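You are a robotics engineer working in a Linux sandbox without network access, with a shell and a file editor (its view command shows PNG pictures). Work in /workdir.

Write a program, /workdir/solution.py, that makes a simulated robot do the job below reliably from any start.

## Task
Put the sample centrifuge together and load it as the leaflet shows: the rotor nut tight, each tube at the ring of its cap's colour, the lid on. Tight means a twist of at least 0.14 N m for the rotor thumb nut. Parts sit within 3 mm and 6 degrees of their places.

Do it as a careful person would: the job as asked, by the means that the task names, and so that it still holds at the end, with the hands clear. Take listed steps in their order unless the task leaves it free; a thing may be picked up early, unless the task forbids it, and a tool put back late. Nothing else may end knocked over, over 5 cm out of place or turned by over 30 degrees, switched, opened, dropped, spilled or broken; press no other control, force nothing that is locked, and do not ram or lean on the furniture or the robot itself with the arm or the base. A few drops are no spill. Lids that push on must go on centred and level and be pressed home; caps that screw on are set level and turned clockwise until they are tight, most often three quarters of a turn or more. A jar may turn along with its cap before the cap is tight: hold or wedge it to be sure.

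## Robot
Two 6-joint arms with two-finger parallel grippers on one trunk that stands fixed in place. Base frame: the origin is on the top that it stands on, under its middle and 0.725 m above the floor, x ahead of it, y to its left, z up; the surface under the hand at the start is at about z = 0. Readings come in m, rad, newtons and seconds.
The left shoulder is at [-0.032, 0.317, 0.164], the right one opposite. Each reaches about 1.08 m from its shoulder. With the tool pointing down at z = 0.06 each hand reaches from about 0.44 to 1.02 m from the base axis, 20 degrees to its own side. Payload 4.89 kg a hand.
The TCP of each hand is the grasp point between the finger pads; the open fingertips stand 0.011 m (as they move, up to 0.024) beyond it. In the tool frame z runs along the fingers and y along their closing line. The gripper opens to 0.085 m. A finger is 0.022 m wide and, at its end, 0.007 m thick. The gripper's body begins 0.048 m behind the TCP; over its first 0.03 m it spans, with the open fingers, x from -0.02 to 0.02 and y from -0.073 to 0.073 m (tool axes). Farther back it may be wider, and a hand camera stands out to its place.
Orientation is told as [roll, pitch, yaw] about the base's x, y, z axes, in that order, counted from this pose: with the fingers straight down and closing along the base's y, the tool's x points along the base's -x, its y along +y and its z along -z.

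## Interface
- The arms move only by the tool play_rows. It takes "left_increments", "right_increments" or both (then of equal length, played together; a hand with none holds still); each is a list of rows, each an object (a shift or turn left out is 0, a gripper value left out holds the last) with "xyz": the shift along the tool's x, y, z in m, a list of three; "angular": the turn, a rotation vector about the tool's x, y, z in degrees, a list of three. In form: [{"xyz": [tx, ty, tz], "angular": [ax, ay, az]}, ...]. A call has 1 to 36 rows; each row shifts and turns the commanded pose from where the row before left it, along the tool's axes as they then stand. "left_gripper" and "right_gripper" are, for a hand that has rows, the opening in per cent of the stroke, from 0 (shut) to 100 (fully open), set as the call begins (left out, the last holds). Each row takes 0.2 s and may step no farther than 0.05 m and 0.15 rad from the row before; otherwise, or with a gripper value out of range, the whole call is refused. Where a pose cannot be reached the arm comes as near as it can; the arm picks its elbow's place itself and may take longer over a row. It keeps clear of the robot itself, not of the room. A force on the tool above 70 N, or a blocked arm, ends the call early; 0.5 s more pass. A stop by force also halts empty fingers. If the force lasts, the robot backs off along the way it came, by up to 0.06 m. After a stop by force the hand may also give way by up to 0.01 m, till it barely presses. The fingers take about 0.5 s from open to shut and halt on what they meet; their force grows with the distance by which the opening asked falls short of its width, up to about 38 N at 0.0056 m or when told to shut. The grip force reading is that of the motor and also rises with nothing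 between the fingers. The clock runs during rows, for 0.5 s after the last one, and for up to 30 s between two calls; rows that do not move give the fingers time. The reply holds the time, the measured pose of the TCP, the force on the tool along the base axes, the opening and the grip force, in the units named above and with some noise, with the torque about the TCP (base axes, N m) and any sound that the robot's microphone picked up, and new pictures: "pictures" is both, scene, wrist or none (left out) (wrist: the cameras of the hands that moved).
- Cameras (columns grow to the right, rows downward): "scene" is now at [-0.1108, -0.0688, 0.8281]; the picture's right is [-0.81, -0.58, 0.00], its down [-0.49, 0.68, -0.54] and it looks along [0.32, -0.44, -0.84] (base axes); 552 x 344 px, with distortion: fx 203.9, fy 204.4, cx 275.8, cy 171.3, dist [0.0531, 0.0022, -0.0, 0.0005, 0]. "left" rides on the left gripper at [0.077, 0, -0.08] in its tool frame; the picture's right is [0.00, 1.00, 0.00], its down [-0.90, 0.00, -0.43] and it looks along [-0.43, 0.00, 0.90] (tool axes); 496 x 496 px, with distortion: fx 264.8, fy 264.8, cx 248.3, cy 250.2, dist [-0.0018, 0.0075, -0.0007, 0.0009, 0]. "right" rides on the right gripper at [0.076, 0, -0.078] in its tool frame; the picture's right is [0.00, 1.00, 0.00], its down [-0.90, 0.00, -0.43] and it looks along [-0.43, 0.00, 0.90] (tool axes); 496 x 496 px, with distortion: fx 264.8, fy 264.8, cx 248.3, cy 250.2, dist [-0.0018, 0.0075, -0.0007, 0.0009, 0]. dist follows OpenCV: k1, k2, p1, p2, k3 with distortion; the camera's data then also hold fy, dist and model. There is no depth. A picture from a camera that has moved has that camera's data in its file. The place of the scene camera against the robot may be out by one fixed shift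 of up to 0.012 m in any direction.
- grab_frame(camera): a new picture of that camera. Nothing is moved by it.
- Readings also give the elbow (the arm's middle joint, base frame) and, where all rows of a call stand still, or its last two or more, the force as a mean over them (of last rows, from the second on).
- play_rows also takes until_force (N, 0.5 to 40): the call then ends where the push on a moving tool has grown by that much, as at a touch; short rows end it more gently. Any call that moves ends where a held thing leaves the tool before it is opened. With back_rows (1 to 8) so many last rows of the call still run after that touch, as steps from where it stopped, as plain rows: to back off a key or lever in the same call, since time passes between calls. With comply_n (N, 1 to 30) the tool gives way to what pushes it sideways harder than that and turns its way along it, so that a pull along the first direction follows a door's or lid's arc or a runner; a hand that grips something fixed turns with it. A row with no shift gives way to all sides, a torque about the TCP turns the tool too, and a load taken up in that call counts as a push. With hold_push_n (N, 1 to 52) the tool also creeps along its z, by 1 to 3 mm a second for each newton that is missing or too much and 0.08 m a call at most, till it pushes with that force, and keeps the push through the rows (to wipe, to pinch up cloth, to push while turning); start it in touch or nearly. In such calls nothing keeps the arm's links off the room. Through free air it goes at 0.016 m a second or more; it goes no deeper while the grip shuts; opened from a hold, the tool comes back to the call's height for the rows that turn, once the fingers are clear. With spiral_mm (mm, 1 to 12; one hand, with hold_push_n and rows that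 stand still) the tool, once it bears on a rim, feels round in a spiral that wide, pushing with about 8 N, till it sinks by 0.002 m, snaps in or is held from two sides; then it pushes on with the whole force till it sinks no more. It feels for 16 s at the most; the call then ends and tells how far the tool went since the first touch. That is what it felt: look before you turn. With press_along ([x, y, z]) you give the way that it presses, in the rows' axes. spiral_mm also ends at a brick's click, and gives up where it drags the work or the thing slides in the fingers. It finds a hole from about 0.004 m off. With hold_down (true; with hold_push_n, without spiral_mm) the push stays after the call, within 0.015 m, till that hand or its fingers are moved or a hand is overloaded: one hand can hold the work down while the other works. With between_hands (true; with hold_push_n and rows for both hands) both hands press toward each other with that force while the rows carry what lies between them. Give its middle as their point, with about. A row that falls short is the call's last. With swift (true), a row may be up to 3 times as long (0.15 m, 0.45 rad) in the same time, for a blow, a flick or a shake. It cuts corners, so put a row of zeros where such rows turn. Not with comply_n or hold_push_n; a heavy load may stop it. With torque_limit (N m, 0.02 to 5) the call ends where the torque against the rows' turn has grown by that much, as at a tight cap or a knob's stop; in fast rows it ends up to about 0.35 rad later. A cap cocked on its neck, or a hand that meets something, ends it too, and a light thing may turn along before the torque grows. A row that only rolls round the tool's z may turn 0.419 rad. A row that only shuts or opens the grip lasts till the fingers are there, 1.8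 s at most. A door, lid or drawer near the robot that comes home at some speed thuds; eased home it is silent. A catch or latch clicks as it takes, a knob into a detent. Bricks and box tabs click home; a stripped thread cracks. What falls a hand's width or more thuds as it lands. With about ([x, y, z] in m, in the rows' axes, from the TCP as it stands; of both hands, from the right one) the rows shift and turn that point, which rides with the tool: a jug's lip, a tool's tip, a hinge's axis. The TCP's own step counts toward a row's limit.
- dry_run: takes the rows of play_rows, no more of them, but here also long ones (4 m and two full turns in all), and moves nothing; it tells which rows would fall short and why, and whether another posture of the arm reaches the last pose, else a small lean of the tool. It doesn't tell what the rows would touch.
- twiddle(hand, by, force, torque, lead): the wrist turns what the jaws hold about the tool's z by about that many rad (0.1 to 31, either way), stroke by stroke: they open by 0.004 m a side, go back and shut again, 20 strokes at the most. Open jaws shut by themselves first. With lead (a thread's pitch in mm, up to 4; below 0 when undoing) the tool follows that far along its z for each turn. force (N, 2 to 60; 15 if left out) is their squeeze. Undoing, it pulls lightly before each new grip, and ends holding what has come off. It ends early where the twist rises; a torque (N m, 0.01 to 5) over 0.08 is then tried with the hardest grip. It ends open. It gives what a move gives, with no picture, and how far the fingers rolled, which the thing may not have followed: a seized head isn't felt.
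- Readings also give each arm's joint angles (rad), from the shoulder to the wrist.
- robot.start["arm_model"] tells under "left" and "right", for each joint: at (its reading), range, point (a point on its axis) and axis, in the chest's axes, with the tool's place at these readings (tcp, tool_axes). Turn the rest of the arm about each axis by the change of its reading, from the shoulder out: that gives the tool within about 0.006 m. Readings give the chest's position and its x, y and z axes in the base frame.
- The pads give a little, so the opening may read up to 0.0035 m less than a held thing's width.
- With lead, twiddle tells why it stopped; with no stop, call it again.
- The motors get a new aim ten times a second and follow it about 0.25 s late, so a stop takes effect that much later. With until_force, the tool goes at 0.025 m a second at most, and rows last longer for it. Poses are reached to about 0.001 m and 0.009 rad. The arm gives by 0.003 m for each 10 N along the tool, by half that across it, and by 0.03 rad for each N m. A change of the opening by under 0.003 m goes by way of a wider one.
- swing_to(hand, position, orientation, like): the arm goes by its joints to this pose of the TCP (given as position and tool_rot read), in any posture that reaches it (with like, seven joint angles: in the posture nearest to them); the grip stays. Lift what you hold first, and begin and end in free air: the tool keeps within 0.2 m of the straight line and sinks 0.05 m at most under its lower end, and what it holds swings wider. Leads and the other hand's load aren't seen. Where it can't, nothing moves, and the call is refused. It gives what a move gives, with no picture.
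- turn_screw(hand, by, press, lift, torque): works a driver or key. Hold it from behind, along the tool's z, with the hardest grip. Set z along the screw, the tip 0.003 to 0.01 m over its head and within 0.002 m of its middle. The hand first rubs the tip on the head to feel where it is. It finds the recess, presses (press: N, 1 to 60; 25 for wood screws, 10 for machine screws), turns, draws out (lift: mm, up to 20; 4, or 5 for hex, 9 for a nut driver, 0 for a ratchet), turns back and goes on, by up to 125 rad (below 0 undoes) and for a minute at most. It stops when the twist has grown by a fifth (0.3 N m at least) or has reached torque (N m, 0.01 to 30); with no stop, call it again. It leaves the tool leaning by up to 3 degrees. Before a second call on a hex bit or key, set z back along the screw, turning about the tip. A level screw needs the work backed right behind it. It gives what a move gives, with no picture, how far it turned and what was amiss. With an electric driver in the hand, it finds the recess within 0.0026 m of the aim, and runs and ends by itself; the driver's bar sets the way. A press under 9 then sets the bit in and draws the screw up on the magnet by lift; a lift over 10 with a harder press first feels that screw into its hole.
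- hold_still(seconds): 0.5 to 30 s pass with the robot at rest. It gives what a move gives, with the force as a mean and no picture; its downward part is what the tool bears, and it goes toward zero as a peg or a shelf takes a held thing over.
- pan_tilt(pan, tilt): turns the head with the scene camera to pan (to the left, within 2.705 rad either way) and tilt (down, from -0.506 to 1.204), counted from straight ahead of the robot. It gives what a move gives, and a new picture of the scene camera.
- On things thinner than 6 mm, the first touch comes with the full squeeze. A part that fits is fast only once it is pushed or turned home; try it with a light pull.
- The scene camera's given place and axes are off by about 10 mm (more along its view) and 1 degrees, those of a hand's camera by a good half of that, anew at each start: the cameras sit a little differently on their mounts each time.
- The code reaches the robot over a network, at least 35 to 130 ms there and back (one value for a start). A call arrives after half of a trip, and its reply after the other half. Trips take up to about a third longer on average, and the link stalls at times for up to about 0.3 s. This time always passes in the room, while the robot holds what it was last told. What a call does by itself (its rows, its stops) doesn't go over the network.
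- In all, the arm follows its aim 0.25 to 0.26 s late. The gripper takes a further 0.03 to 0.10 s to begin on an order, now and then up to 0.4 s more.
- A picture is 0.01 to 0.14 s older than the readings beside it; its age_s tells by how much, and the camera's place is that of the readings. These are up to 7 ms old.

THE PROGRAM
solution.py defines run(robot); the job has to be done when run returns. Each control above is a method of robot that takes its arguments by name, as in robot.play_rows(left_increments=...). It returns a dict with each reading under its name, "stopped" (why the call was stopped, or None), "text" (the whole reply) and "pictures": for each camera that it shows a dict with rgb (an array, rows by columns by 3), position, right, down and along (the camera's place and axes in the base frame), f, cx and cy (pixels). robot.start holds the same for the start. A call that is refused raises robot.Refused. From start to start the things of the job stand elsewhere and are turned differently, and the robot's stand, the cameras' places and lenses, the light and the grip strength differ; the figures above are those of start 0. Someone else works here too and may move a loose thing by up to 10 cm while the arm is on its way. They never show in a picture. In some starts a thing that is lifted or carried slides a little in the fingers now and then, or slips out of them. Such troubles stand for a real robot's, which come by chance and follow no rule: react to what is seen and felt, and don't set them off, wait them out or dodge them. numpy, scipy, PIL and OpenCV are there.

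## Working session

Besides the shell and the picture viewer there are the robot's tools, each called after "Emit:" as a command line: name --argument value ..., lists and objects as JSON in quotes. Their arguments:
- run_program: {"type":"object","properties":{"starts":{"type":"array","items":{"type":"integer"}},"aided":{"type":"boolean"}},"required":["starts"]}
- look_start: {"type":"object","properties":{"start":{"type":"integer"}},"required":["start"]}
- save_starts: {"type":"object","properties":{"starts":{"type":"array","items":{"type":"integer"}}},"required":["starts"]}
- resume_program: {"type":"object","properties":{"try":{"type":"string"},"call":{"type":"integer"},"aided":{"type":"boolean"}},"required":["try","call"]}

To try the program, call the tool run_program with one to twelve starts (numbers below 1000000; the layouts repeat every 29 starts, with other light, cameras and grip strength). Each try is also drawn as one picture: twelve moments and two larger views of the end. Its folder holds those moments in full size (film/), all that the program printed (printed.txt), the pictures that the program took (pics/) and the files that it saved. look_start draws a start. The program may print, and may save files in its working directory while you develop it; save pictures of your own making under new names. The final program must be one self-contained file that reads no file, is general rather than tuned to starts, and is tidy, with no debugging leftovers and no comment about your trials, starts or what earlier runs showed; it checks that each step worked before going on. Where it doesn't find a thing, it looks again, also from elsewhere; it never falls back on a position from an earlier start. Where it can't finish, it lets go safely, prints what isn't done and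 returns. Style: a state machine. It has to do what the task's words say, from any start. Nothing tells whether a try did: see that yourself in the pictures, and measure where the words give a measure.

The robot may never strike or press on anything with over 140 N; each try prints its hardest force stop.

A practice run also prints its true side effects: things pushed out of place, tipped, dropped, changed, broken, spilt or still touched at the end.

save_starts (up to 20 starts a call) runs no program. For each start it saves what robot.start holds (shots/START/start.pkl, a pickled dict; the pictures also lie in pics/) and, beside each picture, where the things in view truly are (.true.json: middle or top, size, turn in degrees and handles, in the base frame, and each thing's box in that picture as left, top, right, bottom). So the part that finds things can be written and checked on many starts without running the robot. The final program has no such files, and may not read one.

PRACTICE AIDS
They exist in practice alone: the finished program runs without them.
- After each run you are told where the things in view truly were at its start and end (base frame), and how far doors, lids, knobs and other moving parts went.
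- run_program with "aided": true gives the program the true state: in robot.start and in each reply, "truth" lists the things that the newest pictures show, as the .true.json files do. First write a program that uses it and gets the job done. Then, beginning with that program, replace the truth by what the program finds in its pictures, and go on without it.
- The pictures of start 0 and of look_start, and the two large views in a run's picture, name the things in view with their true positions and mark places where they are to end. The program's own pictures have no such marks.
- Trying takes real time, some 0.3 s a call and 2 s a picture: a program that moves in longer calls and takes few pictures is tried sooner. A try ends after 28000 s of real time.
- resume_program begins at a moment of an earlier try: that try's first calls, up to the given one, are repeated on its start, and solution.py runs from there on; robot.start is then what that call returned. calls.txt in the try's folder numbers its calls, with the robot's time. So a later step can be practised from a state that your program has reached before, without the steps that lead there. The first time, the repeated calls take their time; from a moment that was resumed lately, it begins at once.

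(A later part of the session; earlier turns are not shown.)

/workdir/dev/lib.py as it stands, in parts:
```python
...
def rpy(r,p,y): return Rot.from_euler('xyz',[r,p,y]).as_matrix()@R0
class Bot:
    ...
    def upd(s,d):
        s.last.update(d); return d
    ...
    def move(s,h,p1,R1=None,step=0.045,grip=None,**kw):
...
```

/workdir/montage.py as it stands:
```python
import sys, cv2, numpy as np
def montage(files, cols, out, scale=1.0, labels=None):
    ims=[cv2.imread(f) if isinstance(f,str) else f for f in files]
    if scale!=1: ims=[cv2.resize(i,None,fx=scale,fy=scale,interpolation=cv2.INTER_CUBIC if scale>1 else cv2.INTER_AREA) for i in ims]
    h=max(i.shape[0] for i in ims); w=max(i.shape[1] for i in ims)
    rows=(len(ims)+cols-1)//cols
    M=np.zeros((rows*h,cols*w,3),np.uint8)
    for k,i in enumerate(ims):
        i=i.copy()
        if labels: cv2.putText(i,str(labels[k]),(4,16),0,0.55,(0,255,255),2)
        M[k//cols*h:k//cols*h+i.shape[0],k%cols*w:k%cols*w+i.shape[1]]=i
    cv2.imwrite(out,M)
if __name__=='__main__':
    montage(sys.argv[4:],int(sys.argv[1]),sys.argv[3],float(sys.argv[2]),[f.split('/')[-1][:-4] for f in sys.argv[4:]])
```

Emit:
run_program --starts '[2]' --aided true

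```text
start 2: the program ran to its end; ended at 16 s after 20 calls; force stops 0; side effects: none; picture: runs/004_start2/film.png
truly, at the start (base frame, m): rotor middle [0.288, 0.197, 0.013], turned -65.0 degrees; clamp washer middle [0.073, 0.195, 0.005], turned -7.0 degrees; red capped tube middle [0.351, -0.329, 0.056], turned -80.0 degrees; steel bucket middle [0.46, -0.414, 0.032], turned 77.0 degrees; blue capped tube middle [0.331, -0.208, 0.056], turned -80.0 degrees; steel bucket middle [0.297, -0.529, 0.032], turned -165.0 degrees; yellow capped tube middle [0.338, -0.249, 0.056], turned -80.0 degrees; steel bucket middle [0.432, -0.204, 0.032], turned 124.0 degrees; red capped tube middle [0.365, -0.41, 0.056], turned -80.0 degrees; blue capped tube middle [0.345, -0.289, 0.056], turned -80.0 degrees; steel bucket middle [0.11, -0.061, 0.032], turned -90.0 degrees; yellow capped tube middle [0.358, -0.37, 0.056], turned -80.0 degrees; dome lid middle [0.512, 0.222, 0.05], turned -90.0 degrees; rotor thumb nut middle [0.213, 0.38, 0.008], turned 34.0 degrees; centrifuge leaflet middle [0.581, -0.164, 0.133], turned -89.0 degrees; centrifuge base middle [0.33, -0.04, 0.077], turned -90.0 degrees
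truly, at the end (base frame, m): rotor middle [0.288, 0.197, 0.013], turned -65.0 degrees; clamp washer middle [0.073, 0.195, 0.005], turned -7.0 degrees; steel bucket middle [0.078, -0.307, 0.032], turned 171.0 degrees; red capped tube middle [0.351, -0.329, 0.056], turned -80.0 degrees; steel bucket middle [0.46, -0.414, 0.032], turned 77.0 degrees; blue capped tube middle [0.331, -0.208, 0.056], turned -80.0 degrees; yellow capped tube middle [0.338, -0.249, 0.056], turned -80.0 degrees; steel bucket middle [0.432, -0.204, 0.032], turned 124.0 degrees; red capped tube middle [0.365, -0.41, 0.056], turned -80.0 degrees; steel bucket middle [0.189, -0.297, 0.032], turned -30.0 degrees; blue capped tube middle [0.345, -0.289, 0.056], turned -80.0 degrees; steel bucket middle [0.11, -0.061, 0.032], turned -90.0 degrees; yellow capped tube middle [0.358, -0.37, 0.056], turned -80.0 degrees; dome lid middle [0.512, 0.222, 0.05], turned -90.0 degrees; rotor thumb nut middle [0.213, 0.38, 0.008], turned 34.0 degrees; centrifuge base middle [0.33, -0.04, 0.077], turned -90.0 degrees
time: 1.8
left_position: [0.469, 0.2997, 0.4012]
left_tool_rot: [-0.007, -0.002, 0.0]
left_force: [0.9, 0.9, 0.3]
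left_ft_torque: [0.02, 0.0, -0.03]
left_width: 0.085
left_grasp_force: 0.1
left_joint angles: [-0.037, -0.195, 0.0, 1.607, 1.412, 1.564, -0.037]
left_elbow: [-0.0228, 0.4079, 0.5791]
right_position: [0.4857, -0.4113, 0.3887]
right_tool_rot: [0.0, 0.0, 0.002]
right_force: [-1.0, 0.2, -0.3]
right_ft_torque: [-0.04, -0.01, -0.03]
right_width: 0.0851
right_grasp_force: 0.1
right_joint angles: [-0.3, -0.201, 0.0, 1.644, 1.443, 1.571, -0.3]
right_elbow: [-0.0182, -0.3883, 0.5779]
left joints allow a turn about the tool's z of: [2.967, -2.967]
chest position: [-0.0, 0.0001, 0.1639]
chest axes: [[1.0, 0.0001, 0.0], [-0.0001, 1.0, 0.0], [0.0, 0.0, 1.0]]
head pan, tilt: [-0.117, 1.124]
time: 5.8
left_position: [0.4693, 0.3, 0.401]
left_tool_rot: [0.0, 0.0, 0.002]
left_force: [0.4, 0.2, 0.3]
left_ft_torque: [-0.03, -0.05, 0.01]
left_width: 0.085
left_grasp_force: 0.0
left_joint angles: [-0.033, -0.194, 0.0, 1.606, 1.412, 1.571, -0.033]
left_elbow: [-0.0201, 0.411, 0.5801]
right_position: [0.4993, -0.0607, 0.3007]
right_tool_rot: [-0.004, -0.452, 0.0]
right_force: [-0.3, 0.6, 0.0]
right_ft_torque: [0.0, -0.02, -0.03]
right_width: 0.0851
right_grasp_force: 0.0
right_joint angles: [0.548, 0.009, 0.0, 1.843, 2.243, 1.805, 0.503]
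right_elbow: [0.0578, -0.4119, 0.5904]
right joints allow a turn about the tool's z of: [2.443, -3.491]
chest position: [-0.0, 0.0001, 0.1639]
chest axes: [[1.0, 0.0, 0.0], [0.0, 1.0, 0.0], [0.0, 0.0, 1.0]]
head pan, tilt: [-0.117, 1.124]
taken
dict_keys(['stopped', 'text', 'taken', 'truth', 'pictures'])
```

```bash
cd /workdir; ls runs/004_start2 runs/004_start2/pics; cat runs/004_start2/calls.txt | cut -c1-200 | head -30; python3 montage.py 3 1.25 m.png $(ls runs/004_start2/pics/*right.png | sed -n 2,7p)
```

```text
runs/004_start2:
calls.txt
film
film.png
pics
printed.txt
solution.py

runs/004_start2/pics:
000_left.json
000_left.png
000_right.json
000_right.png
000_scene.json
000_scene.png
003_right.json
003_right.png
005_right.json
005_right.png
008_right.json
008_right.png
010_right.json
010_right.png
012_right.json
012_right.png
014_right.json
014_right.png
016_right.json
016_right.png
019_right.json
019_right.png
022_right.json
022_right.png
1 1.8 s play_rows
2 3.3 s play_rows
3 3.3 s grab_frame
4 4.6 s play_rows
5 4.7 s grab_frame
6 5.8 s play_rows
7 5.9 s grab_frame
8 6.9 s play_rows
9 6.9 s grab_frame
10 8.1 s play_rows
11 8.1 s grab_frame
12 9.3 s play_rows
13 9.3 s grab_frame
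14 10.7 s play_rows
15 10.7 s grab_frame
16 12.8 s play_rows
17 12.8 s grab_frame
18 13.8 s play_rows
19 15.7 s play_rows
20 15.8 s grab_frame
```

View /workdir/m.png

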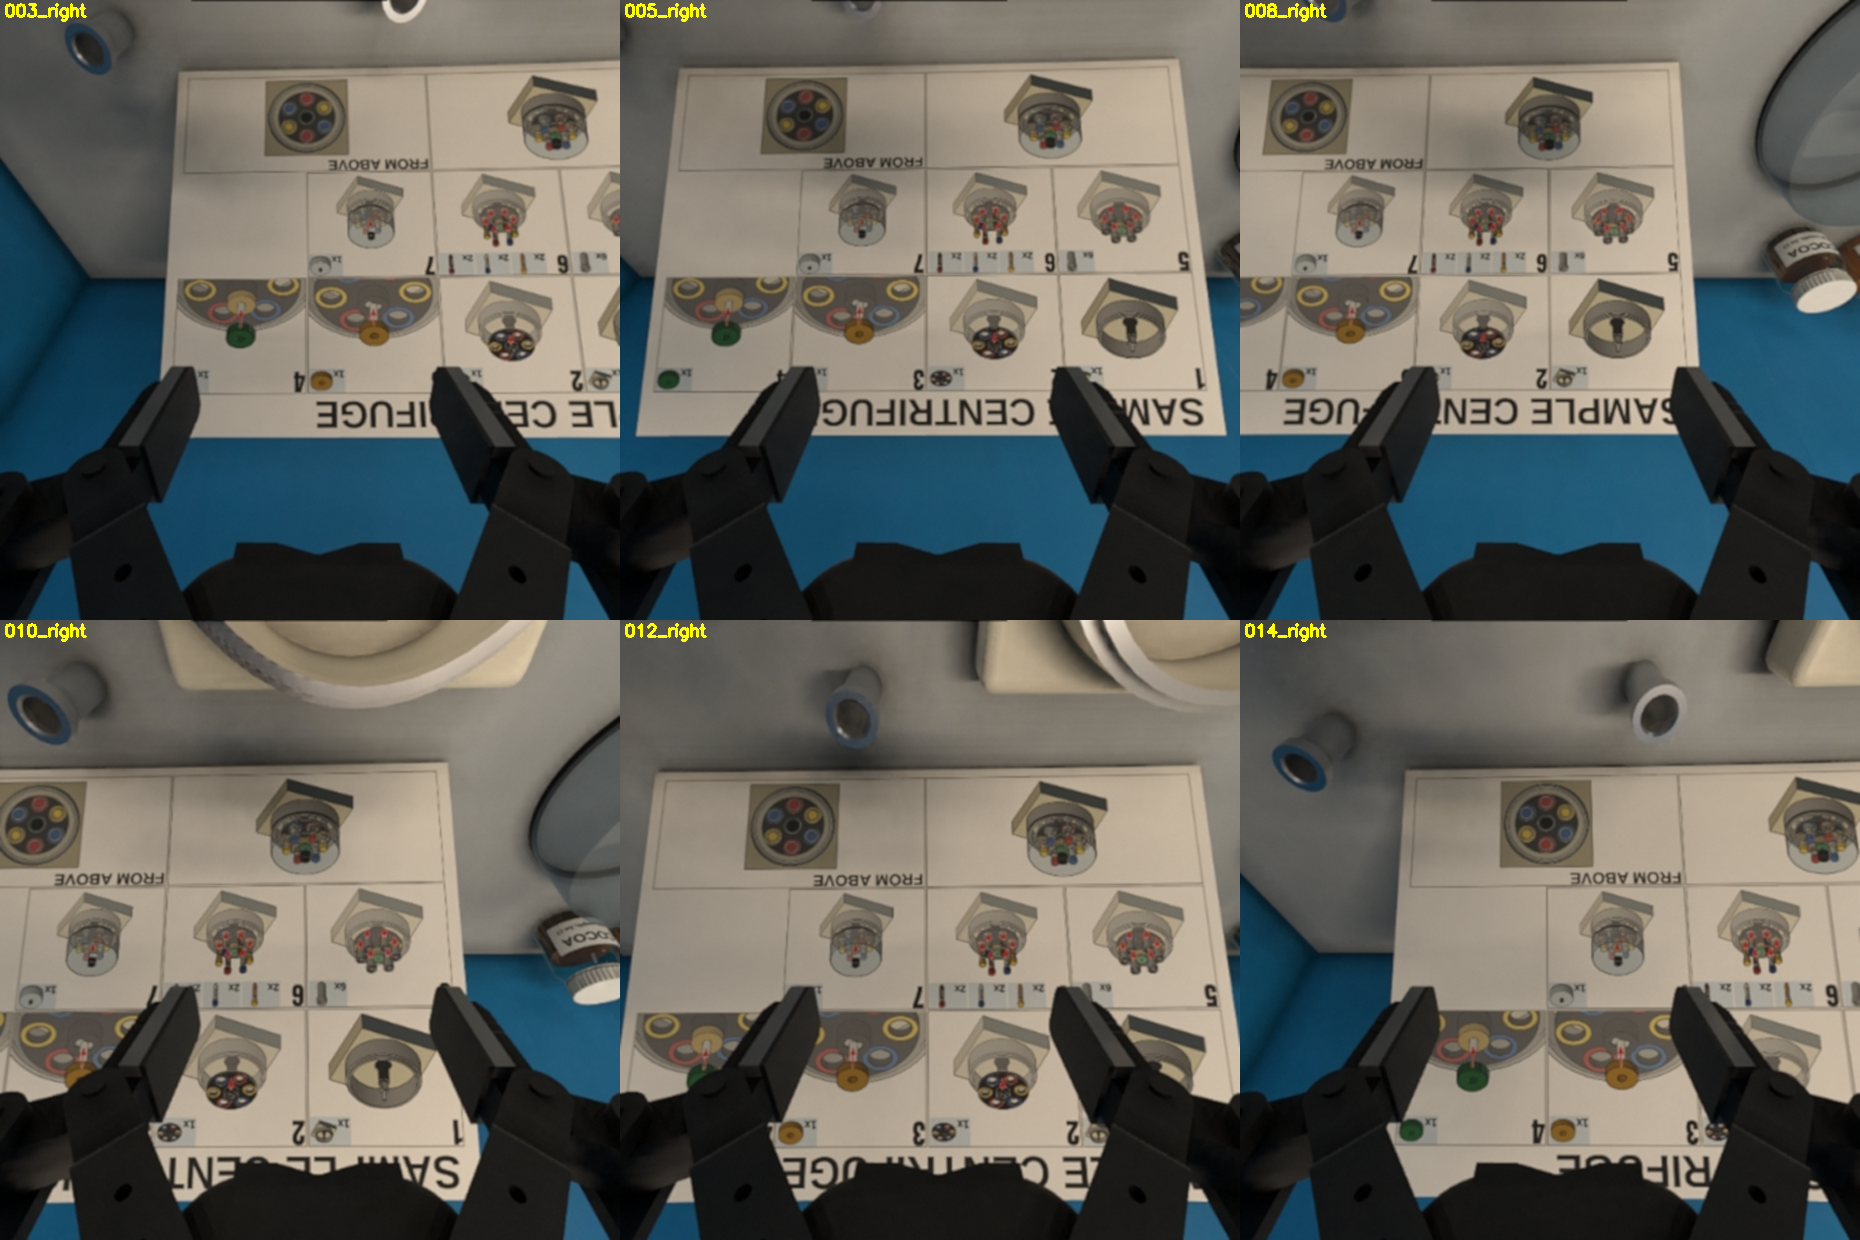

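```bash
cd /workdir; python3 - <<'E'
import cv2
from montage import *
a=cv2.imread('runs/004_start2/pics/012_right.png')[110:440,10:490][::-1,::-1]
b=cv2.imread('runs/004_start2/pics/005_right.png')[40:330,10:490][::-1,::-1]
cv2.imwrite('m.png',cv2.resize(b,None,fx=3,fy=3,interpolation=cv2.INTER_LANCZOS4))
montage([f'runs/004_start2/pics/{k}_right.png' for k in ('016','019','022')],3,'m2.png',1.25)
E
```

```text
(no output)
```

View /workdir/m.png

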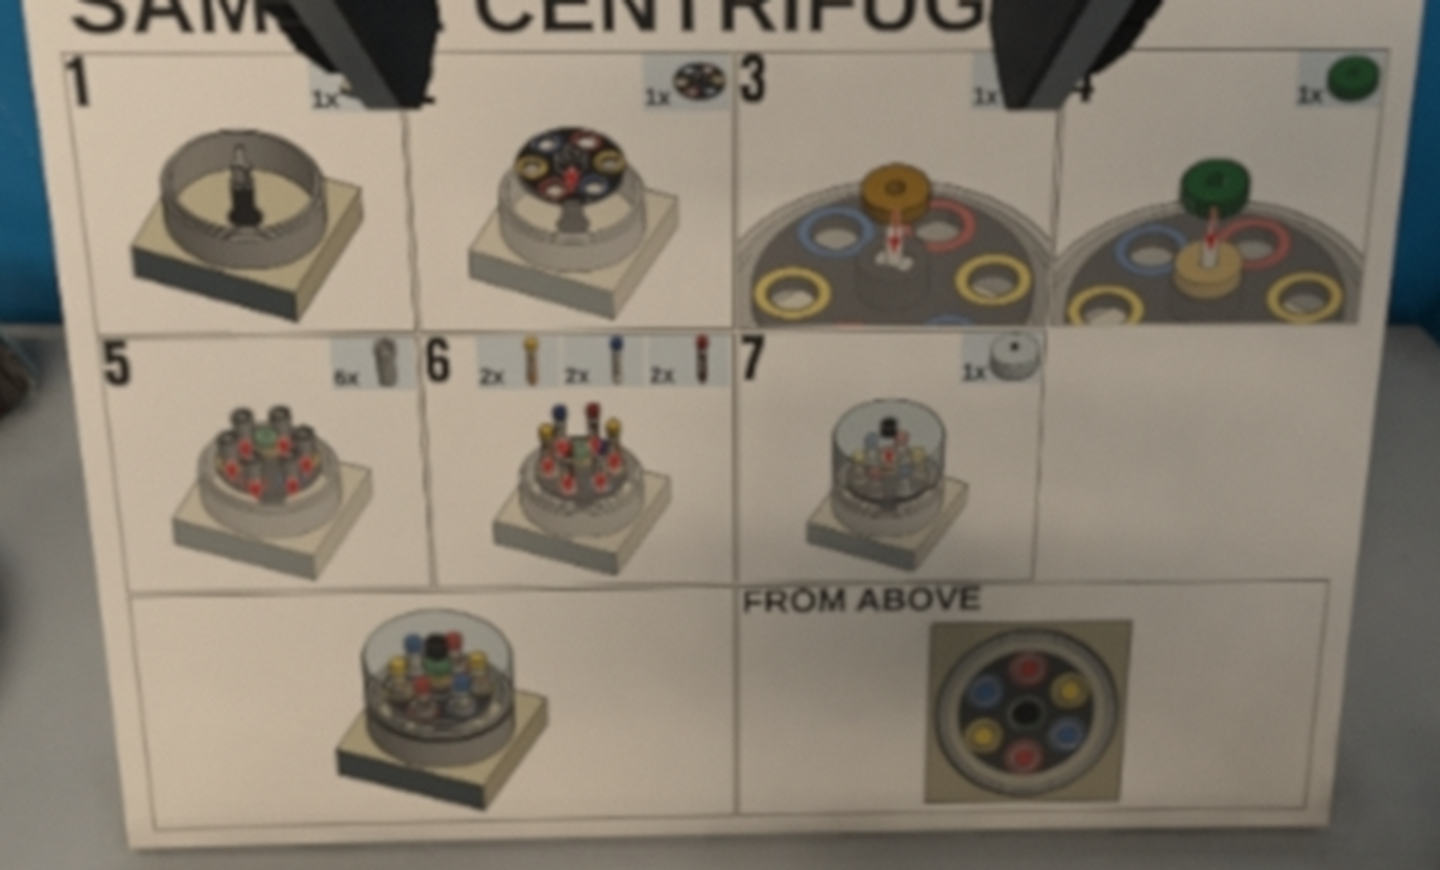

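View /workdir/m2.png

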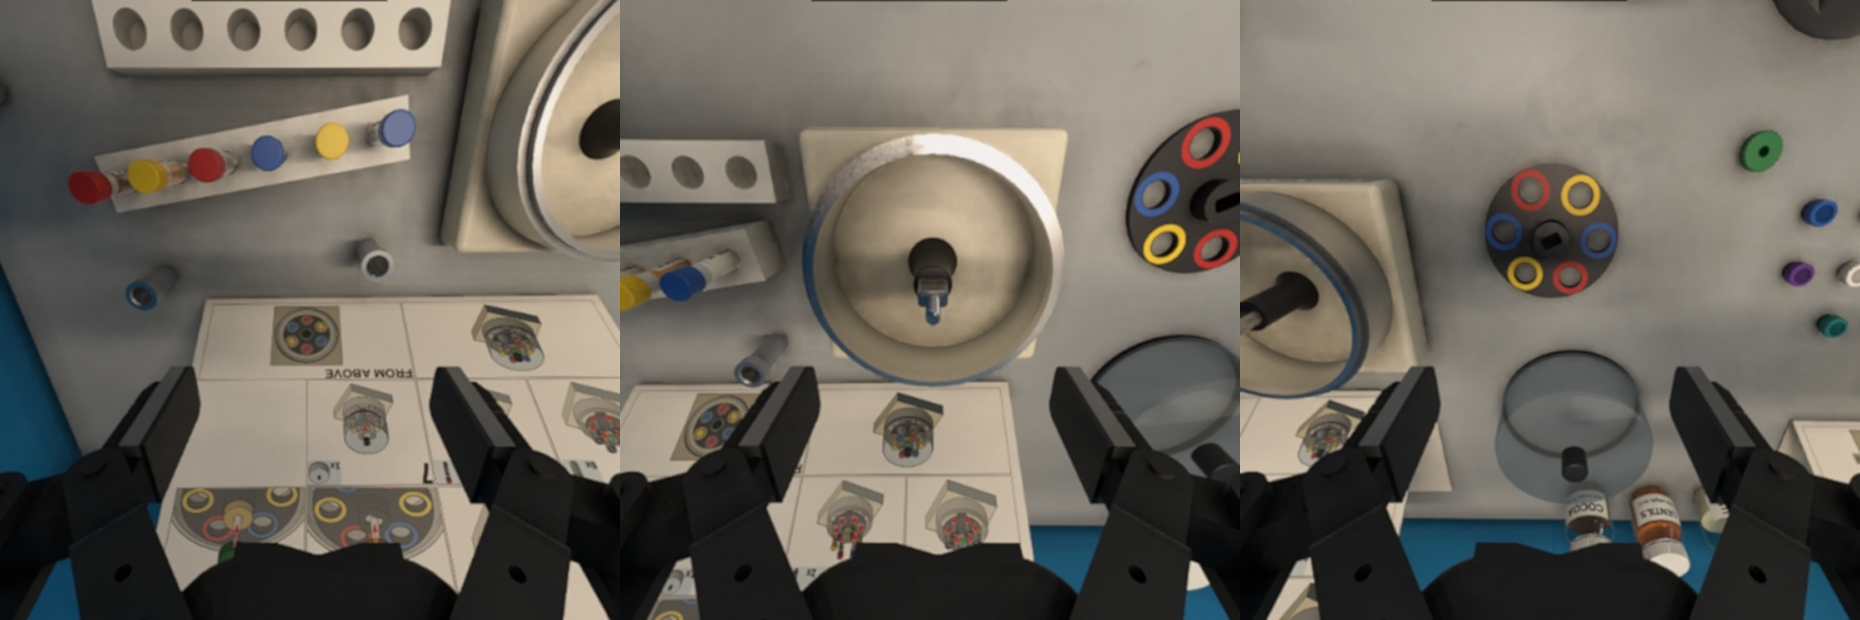

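```bash
cd /workdir; cat >> dev/lib.py <<'E'
CAMP=np.array([0.077,0,-0.08]); 
def lookpose(target,dist,yaw,elev):
    """tool pose whose camera axis passes through target; elev = camera angle from vertical (rad)"""
    R=rpy(0,-(elev-0.4445),yaw)
    al=R@np.array([-0.43,0,0.9026])
    return np.array(target)-dist*al-R@CAMP,R
def still(b,h,n=2,**kw):
    return b.upd(b.r.play_rows(**{h+'_increments':[{}]*n},**kw))
def shot(b,h,name):
    d=still(b,h,2,pictures='wrist')
    pickle.dump(d,open(name+'.pkl','wb'))
    return d
E
cat > dev/t1.py <<'E'
def run(robot):
    b=Bot(robot)
    b.move('right',[0.45,-0.5,0.40])
    h='left'
    k=0
    for yaw in (0,-0.8,-1.57,-2.3):
        R=rpy(0,0,yaw)
        b.move(h,[0.33,-0.04,0.19],R); shot(b,h,f'sp{k}'); k+=1
    b.move(h,[0.33,-0.04,0.22],rpy(0,0,-1.57))
    for yaw,el,dist in ((-1.57,0.0,0.17),(-1.57,1.0,0.17),(-0.8,1.0,0.17),(0,1.0,0.17),(0,0.0,0.17)):
        p,R=lookpose([0.33,-0.04,0.13],dist,yaw,el)
        d=b.move(h,p,R); shot(b,h,f'sp{k}'); k+=1
    b.move(h,[0.33,-0.04,0.25],rpy(0,0,0))
    b.move(h,[0.288,0.197,0.25],rpy(0,0,0))
    k=0
    for yaw,el,dist in ((0,0.0,0.17),(0,0.6,0.16),(-0.8,0.6,0.16),(-1.57,0.6,0.16),(-1.57,0.0,0.15),(-1.57,1.0,0.2)):
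        p,R=lookpose([0.288,0.197,0.02],dist,yaw,el)
        d=b.move(h,p,R); shot(b,h,f'ro{k}'); k+=1
    b.move(h,[0.288,0.197,0.2],rpy(0,0,0))
    k=0
    for yaw,el,dist in ((0,0.4,0.2),(0,0.9,0.22),(-1.2,0.6,0.2)):
        p,R=lookpose([0.512,0.222,0.07],dist,yaw,el)
        d=b.move(h,p,R); shot(b,h,f'li{k}'); k+=1
    b.move(h,[0.4,0.3,0.35],rpy(0,0,0))
    h='right'
    b.move(h,[0.35,-0.25,0.3],rpy(0,0,0))
    k=0
    for yaw,el,dist in ((0,0.45,0.17),(0,0.9,0.17),(1.2,0.6,0.17)):
        p,R=lookpose([0.345,-0.289,0.09],dist,yaw,el)
        d=b.move(h,p,R); shot(b,h,f'tu{k}'); k+=1
    b.move(h,[0.35,-0.15,0.3],rpy(0,0,1.57))
    b.move(h,[0.11,-0.061,0.3],rpy(0,0,1.57))
    k=0
    for yaw,el,dist in ((1.57,0.45,0.15),(1.57,0.9,0.15),(2.5,0.6,0.15)):
        p,R=lookpose([0.11,-0.061,0.045],dist,yaw,el)
        d=b.move(h,p,R); shot(b,h,f'bu{k}'); k+=1
        print(p,d['right_position'])
    b.move(h,[0.11,0.0,0.2],rpy(0,0,1.57))
    k=0
    for yaw,el,dist in ((1.57,0.45,0.15),(1.57,0.9,0.15)):
        p,R=lookpose([0.073,0.195,0.005],dist,yaw,el)
        d=b.move(h,p,R); shot(b,h,f'wa{k}'); k+=1
        print(p,d['right_position'])
    b.move(h,[0.2,0.2,0.2],rpy(0,0,1.57))
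    k=0
    for yaw,el,dist in ((1.57,0.45,0.15),(1.57,0.9,0.15)):
        p,R=lookpose([0.213,0.38,0.008],dist,yaw,el)
        d=b.move(h,p,R); shot(b,h,f'nu{k}'); k+=1
        print(p,d['right_position'])
E
cat dev/lib.py dev/t1.py > solution.py
```

```text
(no output)
```

Emit:
run_program --starts '[2]'

```text
start 2: the program ran to its end; ended at 95 s after 67 calls; force stops 0; side effects: none; picture: runs/005_start2/film.png
truly, at the start (base frame, m): rotor middle [0.288, 0.197, 0.013], turned -65.0 degrees; clamp washer middle [0.073, 0.195, 0.005], turned -7.0 degrees; red capped tube middle [0.351, -0.329, 0.056], turned -80.0 degrees; steel bucket middle [0.46, -0.414, 0.032], turned 77.0 degrees; blue capped tube middle [0.331, -0.208, 0.056], turned -80.0 degrees; steel bucket middle [0.297, -0.529, 0.032], turned -165.0 degrees; yellow capped tube middle [0.338, -0.249, 0.056], turned -80.0 degrees; steel bucket middle [0.432, -0.204, 0.032], turned 124.0 degrees; red capped tube middle [0.365, -0.41, 0.056], turned -80.0 degrees; blue capped tube middle [0.345, -0.289, 0.056], turned -80.0 degrees; steel bucket middle [0.11, -0.061, 0.032], turned -90.0 degrees; yellow capped tube middle [0.358, -0.37, 0.056], turned -80.0 degrees; dome lid middle [0.512, 0.222, 0.05], turned -90.0 degrees; rotor thumb nut middle [0.213, 0.38, 0.008], turned 34.0 degrees; centrifuge leaflet middle [0.581, -0.164, 0.133], turned -89.0 degrees; centrifuge base middle [0.33, -0.04, 0.077], turned -90.0 degrees
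truly, at the end (base frame, m): rotor middle [0.288, 0.197, 0.013], turned -65.0 degrees; clamp washer middle [0.073, 0.195, 0.005], turned -7.0 degrees; steel bucket middle [0.078, -0.307, 0.032], turned 171.0 degrees; steel bucket middle [0.46, -0.414, 0.032], turned 77.0 degrees; steel bucket middle [0.432, -0.204, 0.032], turned 124.0 degrees; steel bucket middle [0.189, -0.297, 0.032], turned -30.0 degrees; dome lid middle [0.512, 0.222, 0.05], turned -90.0 degrees; rotor thumb nut middle [0.213, 0.38, 0.008], turned 34.0 degrees; blue filter middle [0.265, 0.448, 0.009], turned -90.0 degrees; centrifuge base middle [0.33, -0.04, 0.077], turned -90.0 degrees; purple filter middle [0.325, 0.448, 0.009], turned -90.0 degrees; red filter middle [0.265, 0.504, 0.009], turned -90.0 degrees; teal filter middle [0.385, 0.504, 0.009], turned -90.0 degrees; white filter middle [0.325, 0.504, 0.009], turned -90.0 degrees; cocoa jar middle [0.68, 0.25, 0.048], turned -76.0 degrees; lentils jar middle [0.688, 0.345, 0.048], turned -90.0 degrees
STOP stopped in row 3 (right hand): the arm was blocked (forearm on something outside); the commanded pose is now the measured one
STOP stopped in row 6 (right hand): the arm was blocked (forearm on something outside); the commanded pose is now the measured one
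[ 0.11000971 -0.04880484  0.10045791] [0.1107, -0.0481, 0.1009]
[ 0.10998954 -0.07414117  0.10024139] [0.1096, -0.0742, 0.1004]
[ 0.10697913 -0.05874334  0.1016576 ] [0.107, -0.0588, 0.1012]
[0.07300971 0.20719516 0.06045791] [0.0839, 0.1442, 0.1014]
[0.07298954 0.18185883 0.06024139] [0.073, 0.1825, 0.061]
[0.21300971 0.39219516 0.06345791] [0.0856, 0.184, 0.0746]
[0.21298954 0.36685883 0.06324139] [0.0856, 0.184, 0.0746]
```

View /workdir/runs/005_start2/film.png

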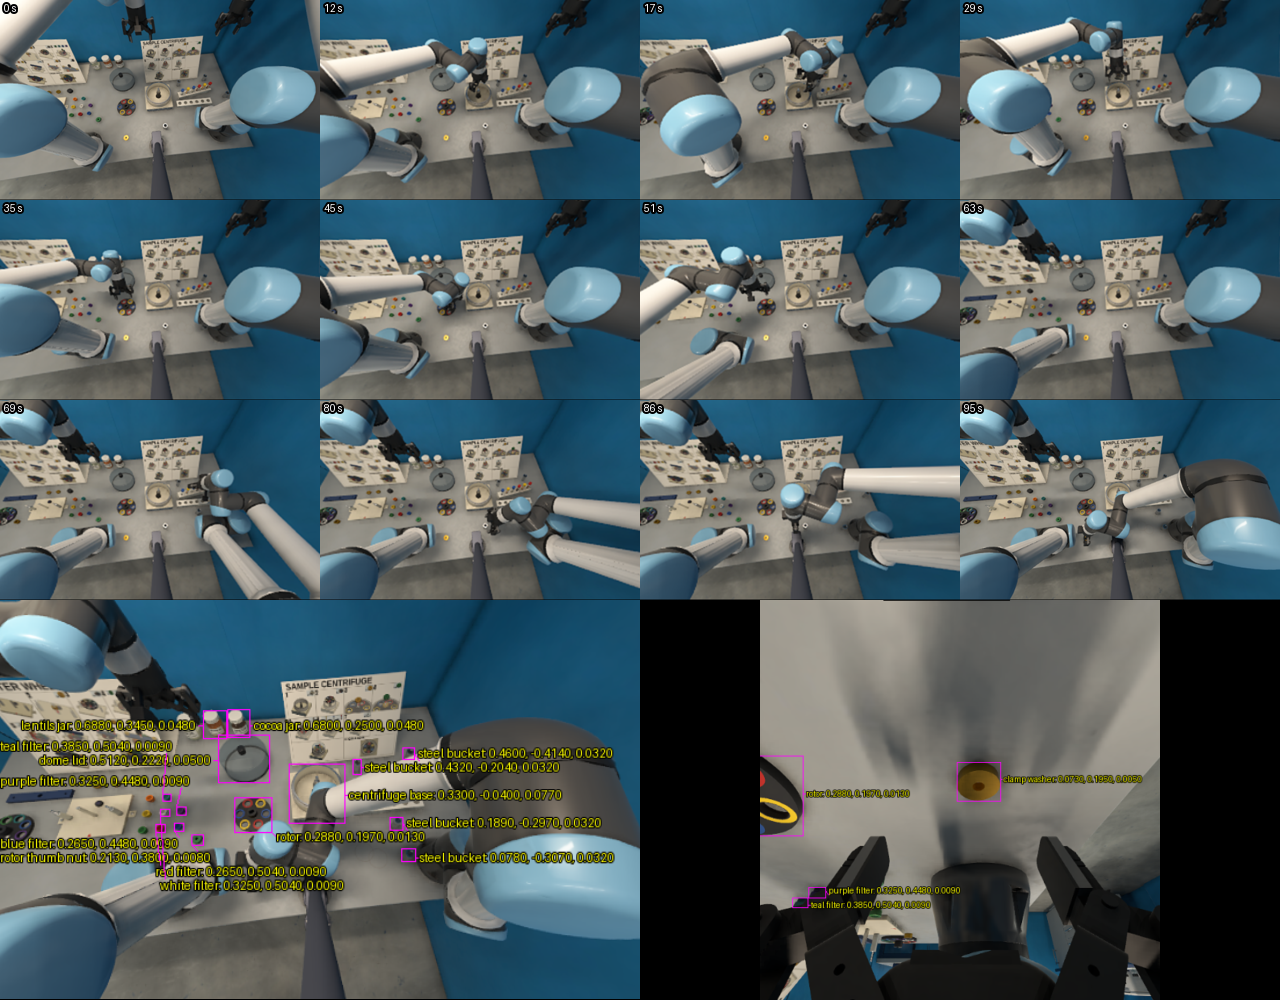

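```bash
cd /workdir; ls runs/005_start2 runs/005_start2/film | tr '\n' ' '; cat > dev/view.py <<'E'
import pickle,cv2,numpy as np,sys
sys.path.insert(0,'/workdir')
from montage import montage
def load(run,n):
    d=pickle.load(open(f'/workdir/runs/{run}/{n}.pkl','rb'))
    return d,list(d['pictures'].values())[0]
def crop(p,cx,cy,r,z):
    im=p['rgb'][:,:,::-1]
    M=np.array([[z,0,-(cx-r)*z],[0,z,-(cy-r)*z]],float)
    return cv2.warpAffine(im,M,(int(2*r*z),int(2*r*z)),flags=cv2.INTER_CUBIC)
E
python3 - <<'E'
import sys; sys.path.insert(0,'dev')
from view import *
ims=[];lab=[]
for n in ['sp0','sp1','sp2','sp4','sp5','sp6','sp7','sp8']:
    d,p=load('005_start2',n); ims.append(crop(p,248,255,65,3)); lab.append(n)
montage(ims,4,'m.png',1,lab)
E
```

```text
runs/005_start2: bu0.pkl bu1.pkl bu2.pkl calls.txt film film.png li0.pkl li1.pkl li2.pkl nu0.pkl nu1.pkl pics printed.txt ro0.pkl ro1.pkl ro2.pkl ro3.pkl ro4.pkl ro5.pkl solution.py sp0.pkl sp1.pkl sp2.pkl sp3.pkl sp4.pkl sp5.pkl sp6.pkl sp7.pkl sp8.pkl tu0.pkl tu1.pkl tu2.pkl wa0.pkl wa1.pkl  runs/005_start2/film: 00_0s.png 01_12s.png 02_17s.png 03_29s.png 04_35s.png 05_45s.png 06_51s.png 07_63s.png 08_69s.png 09_80s.png 10_86s.png 11_95s.png 
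```

View /workdir/m.png

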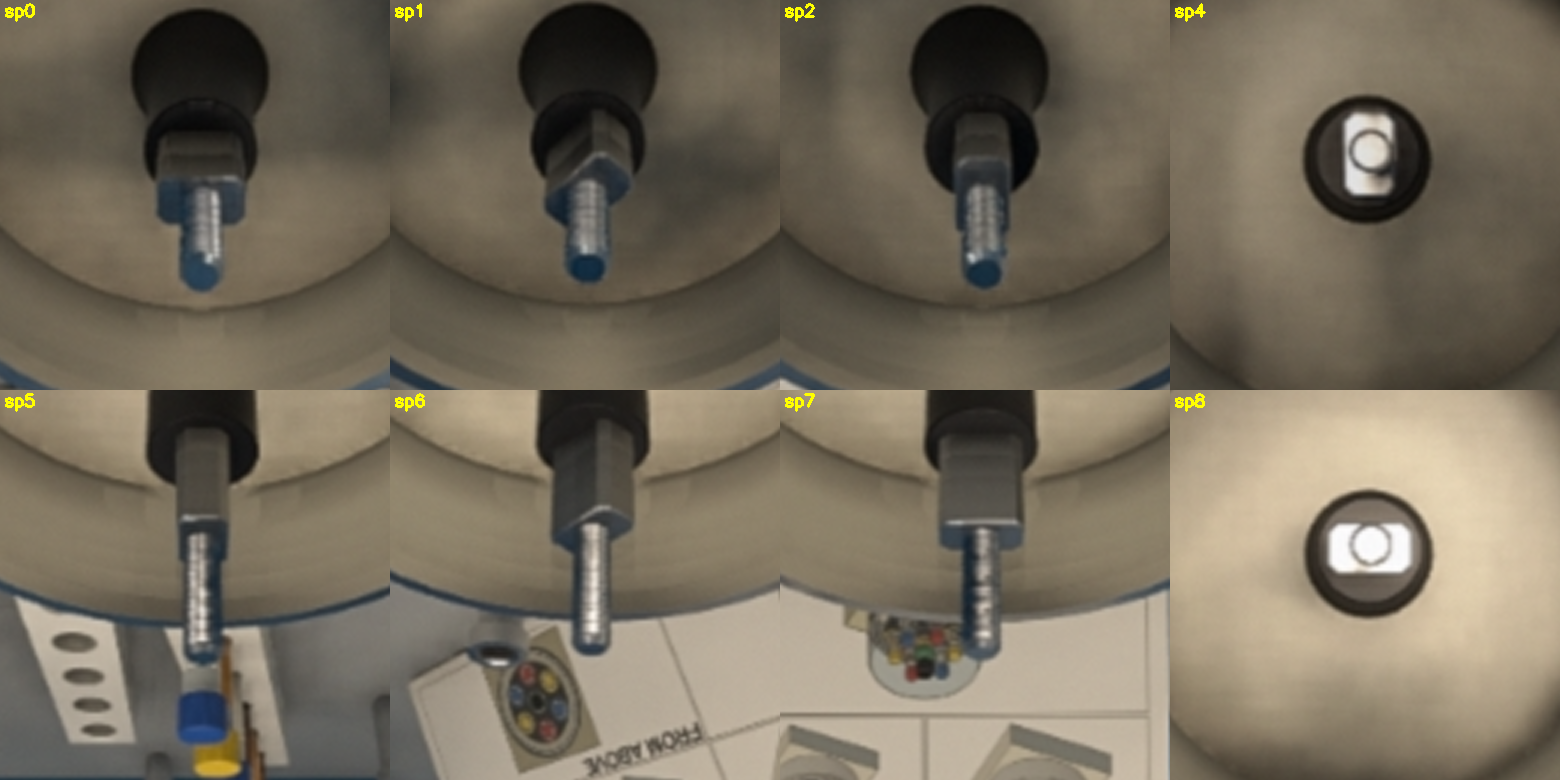

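```bash
cd /workdir; python3 - <<'E'
import sys; sys.path.insert(0,'dev')
from view import *
ims=[];lab=[]
for n,r in [('ro0',130),('ro2',130),('ro5',130),('li1',160),('tu1',100),('tu2',100),('bu0',65),('bu1',65),('wa1',40),('ro4',40),('ro1',40),('sp7',248)]:
    d,p=load('005_start2',n); ims.append(crop(p,248,245,r,200/r)); lab.append(n)
montage(ims,4,'m.png',1,lab)
E
```

```text
(no output)
```

View /workdir/m.png

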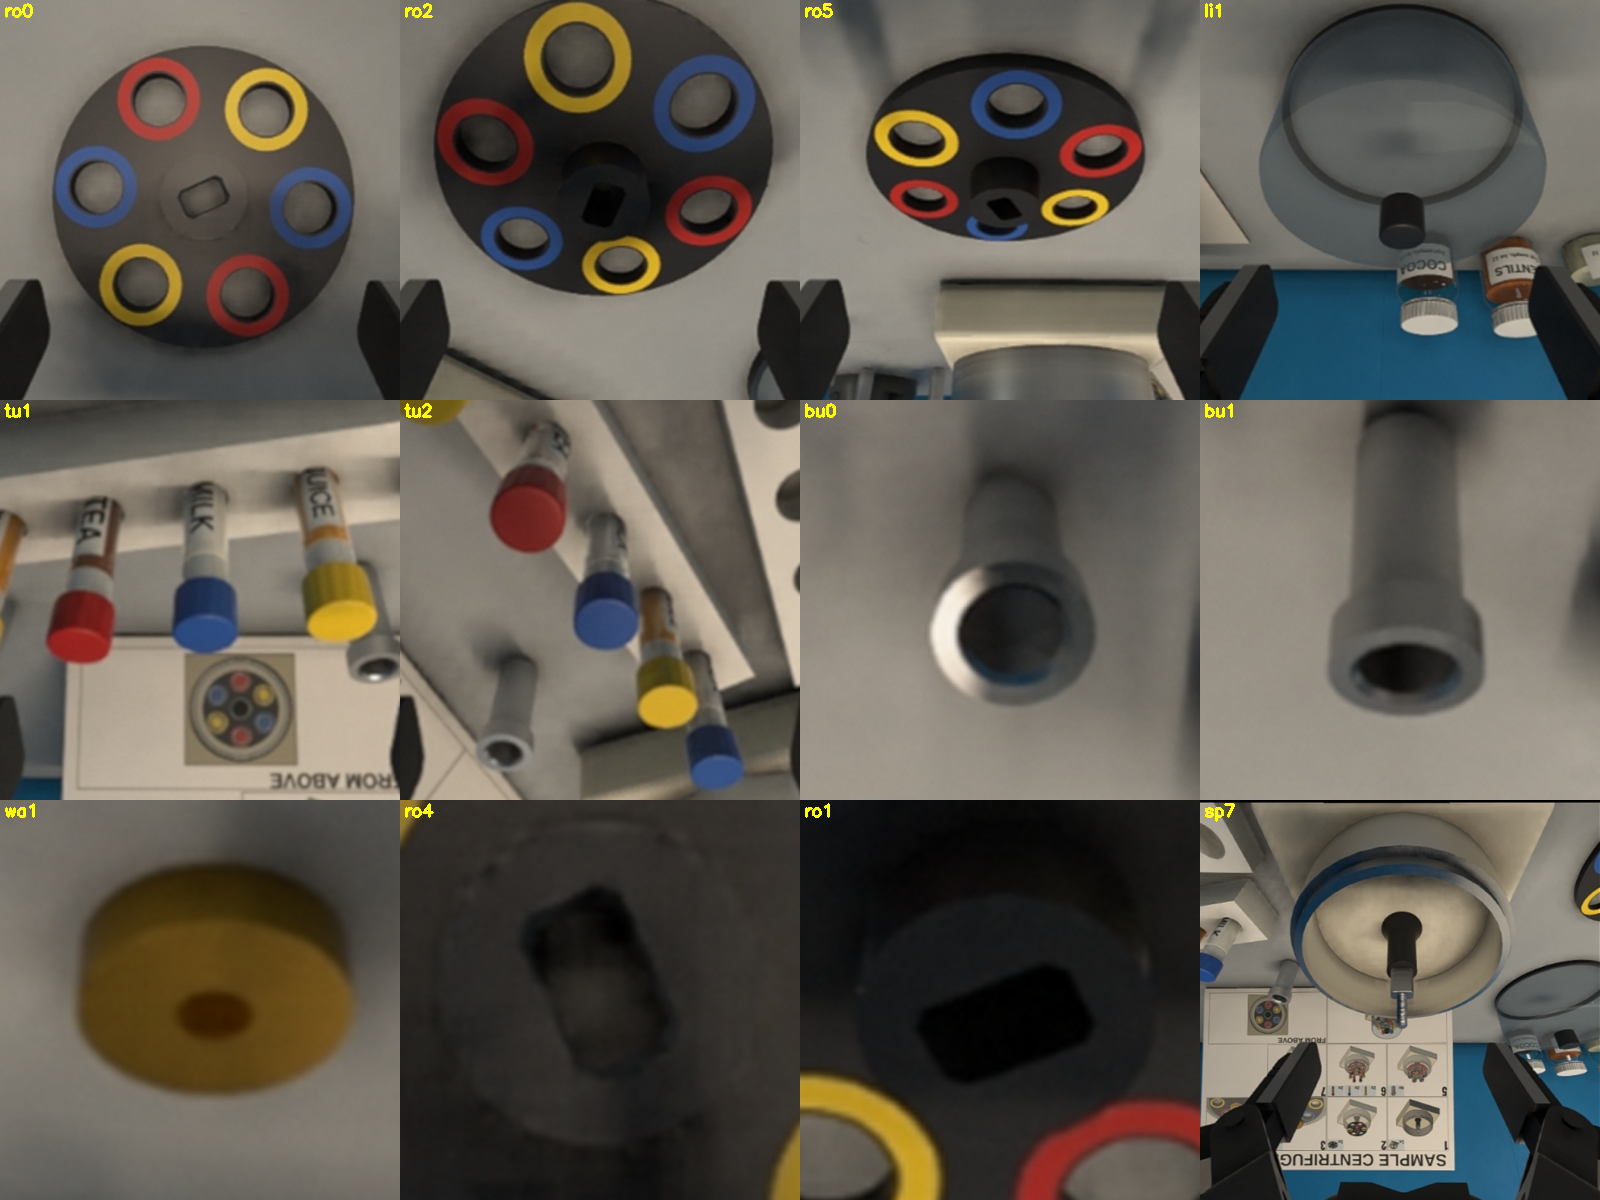

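```bash
cd /workdir; cat > dev/fit0.py <<'E'
import sys; sys.path.insert(0,'/workdir/dev')
from view import *
from scipy.spatial.transform import Rotation as Rot
from scipy.optimize import least_squares
from scipy.ndimage import map_coordinates, gaussian_filter
def cam(p,m):
    R=np.stack([p['right'],p['down'],p['along']],1); u,_,v=np.linalg.svd(R); R=u@v
    return p['position']+R@m[:3], R@Rot.from_rotvec(m[3:6]).as_matrix()
def proj(p,m,X):
    c,R=cam(p,m); q=(X-c)@R; x=q[:,0]/q[:,2]; y=q[:,1]/q[:,2]
    k1,k2,p1,p2,k3=p['dist']; r2=x*x+y*y; g=1+k1*r2+k2*r2*r2+k3*r2**3
    fs=1+(m[6] if len(m)>6 else 0)
    return np.stack([fs*p['f']*(x*g+2*p1*x*y+p2*(r2+2*x*x))+p['cx'],fs*p['fy']*(y*g+p1*(r2+2*y*y)+2*p2*x*y)+p['cy']],1)
def circ(x,y,z,r,n=36,a0=0,a1=2*np.pi):
    a=a0+(np.arange(n)+.5)/n*(a1-a0)
    return np.stack([x+r*np.cos(a),y+r*np.sin(a),z+0*a],1),np.stack([-np.sin(a),np.cos(a),0*a],1)
def edges(p,m,X,T,reach):
    u=proj(p,m,X); t=proj(p,m,X+1e-4*T)-u; t/=np.linalg.norm(t,axis=1)[:,None]; n=np.stack([-t[:,1],t[:,0]],1)
    s=np.arange(-reach-1,reach+1.01,.25)
    pts=u[:,None]+s[None,:,None]*n[:,None]
    if 'sm' not in p: p['sm']=gaussian_filter(p['rgb'].astype(float),(0.6,0.6,0))
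    v=np.stack([map_coordinates(p['sm'][:,:,c],[pts[...,1],pts[...,0]],order=1,mode='nearest') for c in range(3)],-1)
    g=np.linalg.norm(v[:,8:]-v[:,:-8],axis=2); ss=s[4:-4]
    k=g.argmax(1); i=np.arange(len(k)); ok=(k>1)&(k<g.shape[1]-2)&(g.max(1)>8)&(u.min(1)>5)&(u.max(1)<490)
    k=np.clip(k,2,g.shape[1]-3); a,b,c=g[i,k-2],g[i,k],g[i,k+2]
    d=ss[k]+0.5*np.clip((a-c)/(2*(a-2*b+c)-1e-9),-1,1)
    ok&=~((u[:,1]>285)&((u[:,0]<175)|(u[:,0]>335)|(u[:,1]>425)))
    return u+d[:,None]*n,n,ok
def solve(views,model,par,free,reaches=(8,5,3,2,2)):
    """model(par,view_name,p)->X,T ; par dict with 'm'"""
    keys=[(k,i) for k in free for i in range(np.size(par[k]))]
    def un(x):
        q={k:np.array(v,float,ndmin=1) for k,v in par.items()}
        for (k,i),v in zip(keys,x): q[k][i]=v
        return {k:(v if len(v)>1 else v[0]) for k,v in q.items()}
    x=np.array([np.atleast_1d(par[k])[i] for k,i in keys],float)
    for r in reaches:
        q=un(x); E={n:edges(p,q['m'],*model(q,n,p),r) for n,p in views.items()}
        def f(x):
            q=un(x); return np.concatenate([((proj(p,q['m'],model(q,n,p)[0])-E[n][0])*E[n][1]).sum(1)[E[n][2]] for n,p in views.items()])
        s=least_squares(f,x,loss='cauchy',f_scale=r/6,x_scale=1e-3); x=s.x
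    print('n',len(s.fun),'mad',np.median(abs(s.fun)).round(3))
    return un(x)
def draw(p,m,X,cx,cy,r,z):
    im=crop(p,cx,cy,r,z)
    for u in proj(p,m,X): cv2.circle(im,(int(round((u[0]-cx+r)*z*8)),int(round((u[1]-cy+r)*z*8))),8,(0,255,0),-1,cv2.LINE_AA,3)
    return im
def cat(L): return np.concatenate([l[0] for l in L]),np.concatenate([l[1] for l in L])
E
cat > dev/m1.py <<'E'
from fit0 import *
np.set_printoptions(precision=5,suppress=True)
V={n:load('005_start2',n)[1] for n in ['ro0','ro1','ro2','ro3','ro4','ro5']}
def rot(q,n,p):
    L=[]
    for k in range(6):
        a=q['yaw']+np.pi/6+k*np.pi/3; x,y=q['c']+q['R']*np.array([np.cos(a),np.sin(a)])
        L+=[circ(x,y,q['z'],q['ro']),circ(x,y,q['z'],q['ri'])]
    return cat(L)
par=dict(m=np.zeros(7),c=[0.288,0.197],yaw=np.radians(-65),R=0.047,z=0.008,ro=0.018,ri=0.0115)
montage([draw(p,par['m'],rot(par,n,p)[0],248,248,140,1.5) for n,p in V.items()],3,'/workdir/m.png')
q=solve(V,rot,par,['m','c','yaw'],(5,5,4,4,3,3))
q=solve(V,rot,q,['m','c','yaw','R','z','ro','ri'],(3,3,2,2))
print(q)
montage([draw(p,q['m'],rot(q,n,p)[0],248,248,140,1.3) for n,p in V.items()],3,'/workdir/m.png')
E
cd dev; python3 m1.py
```

```text
n 2517 mad 0.406
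n 2466 mad 0.192
{'m': array([-0.00081,  0.00308,  0.00471, -0.00913,  0.00032, -0.00205,
       -0.00382]), 'c': array([0.28749, 0.19621]), 'yaw': np.float64(-1.1408233009260031), 'R': np.float64(0.04728180791614662), 'z': np.float64(0.007640595076799895), 'ro': np.float64(0.018017189633591772), 'ri': np.float64(0.01236413214848066)}
```

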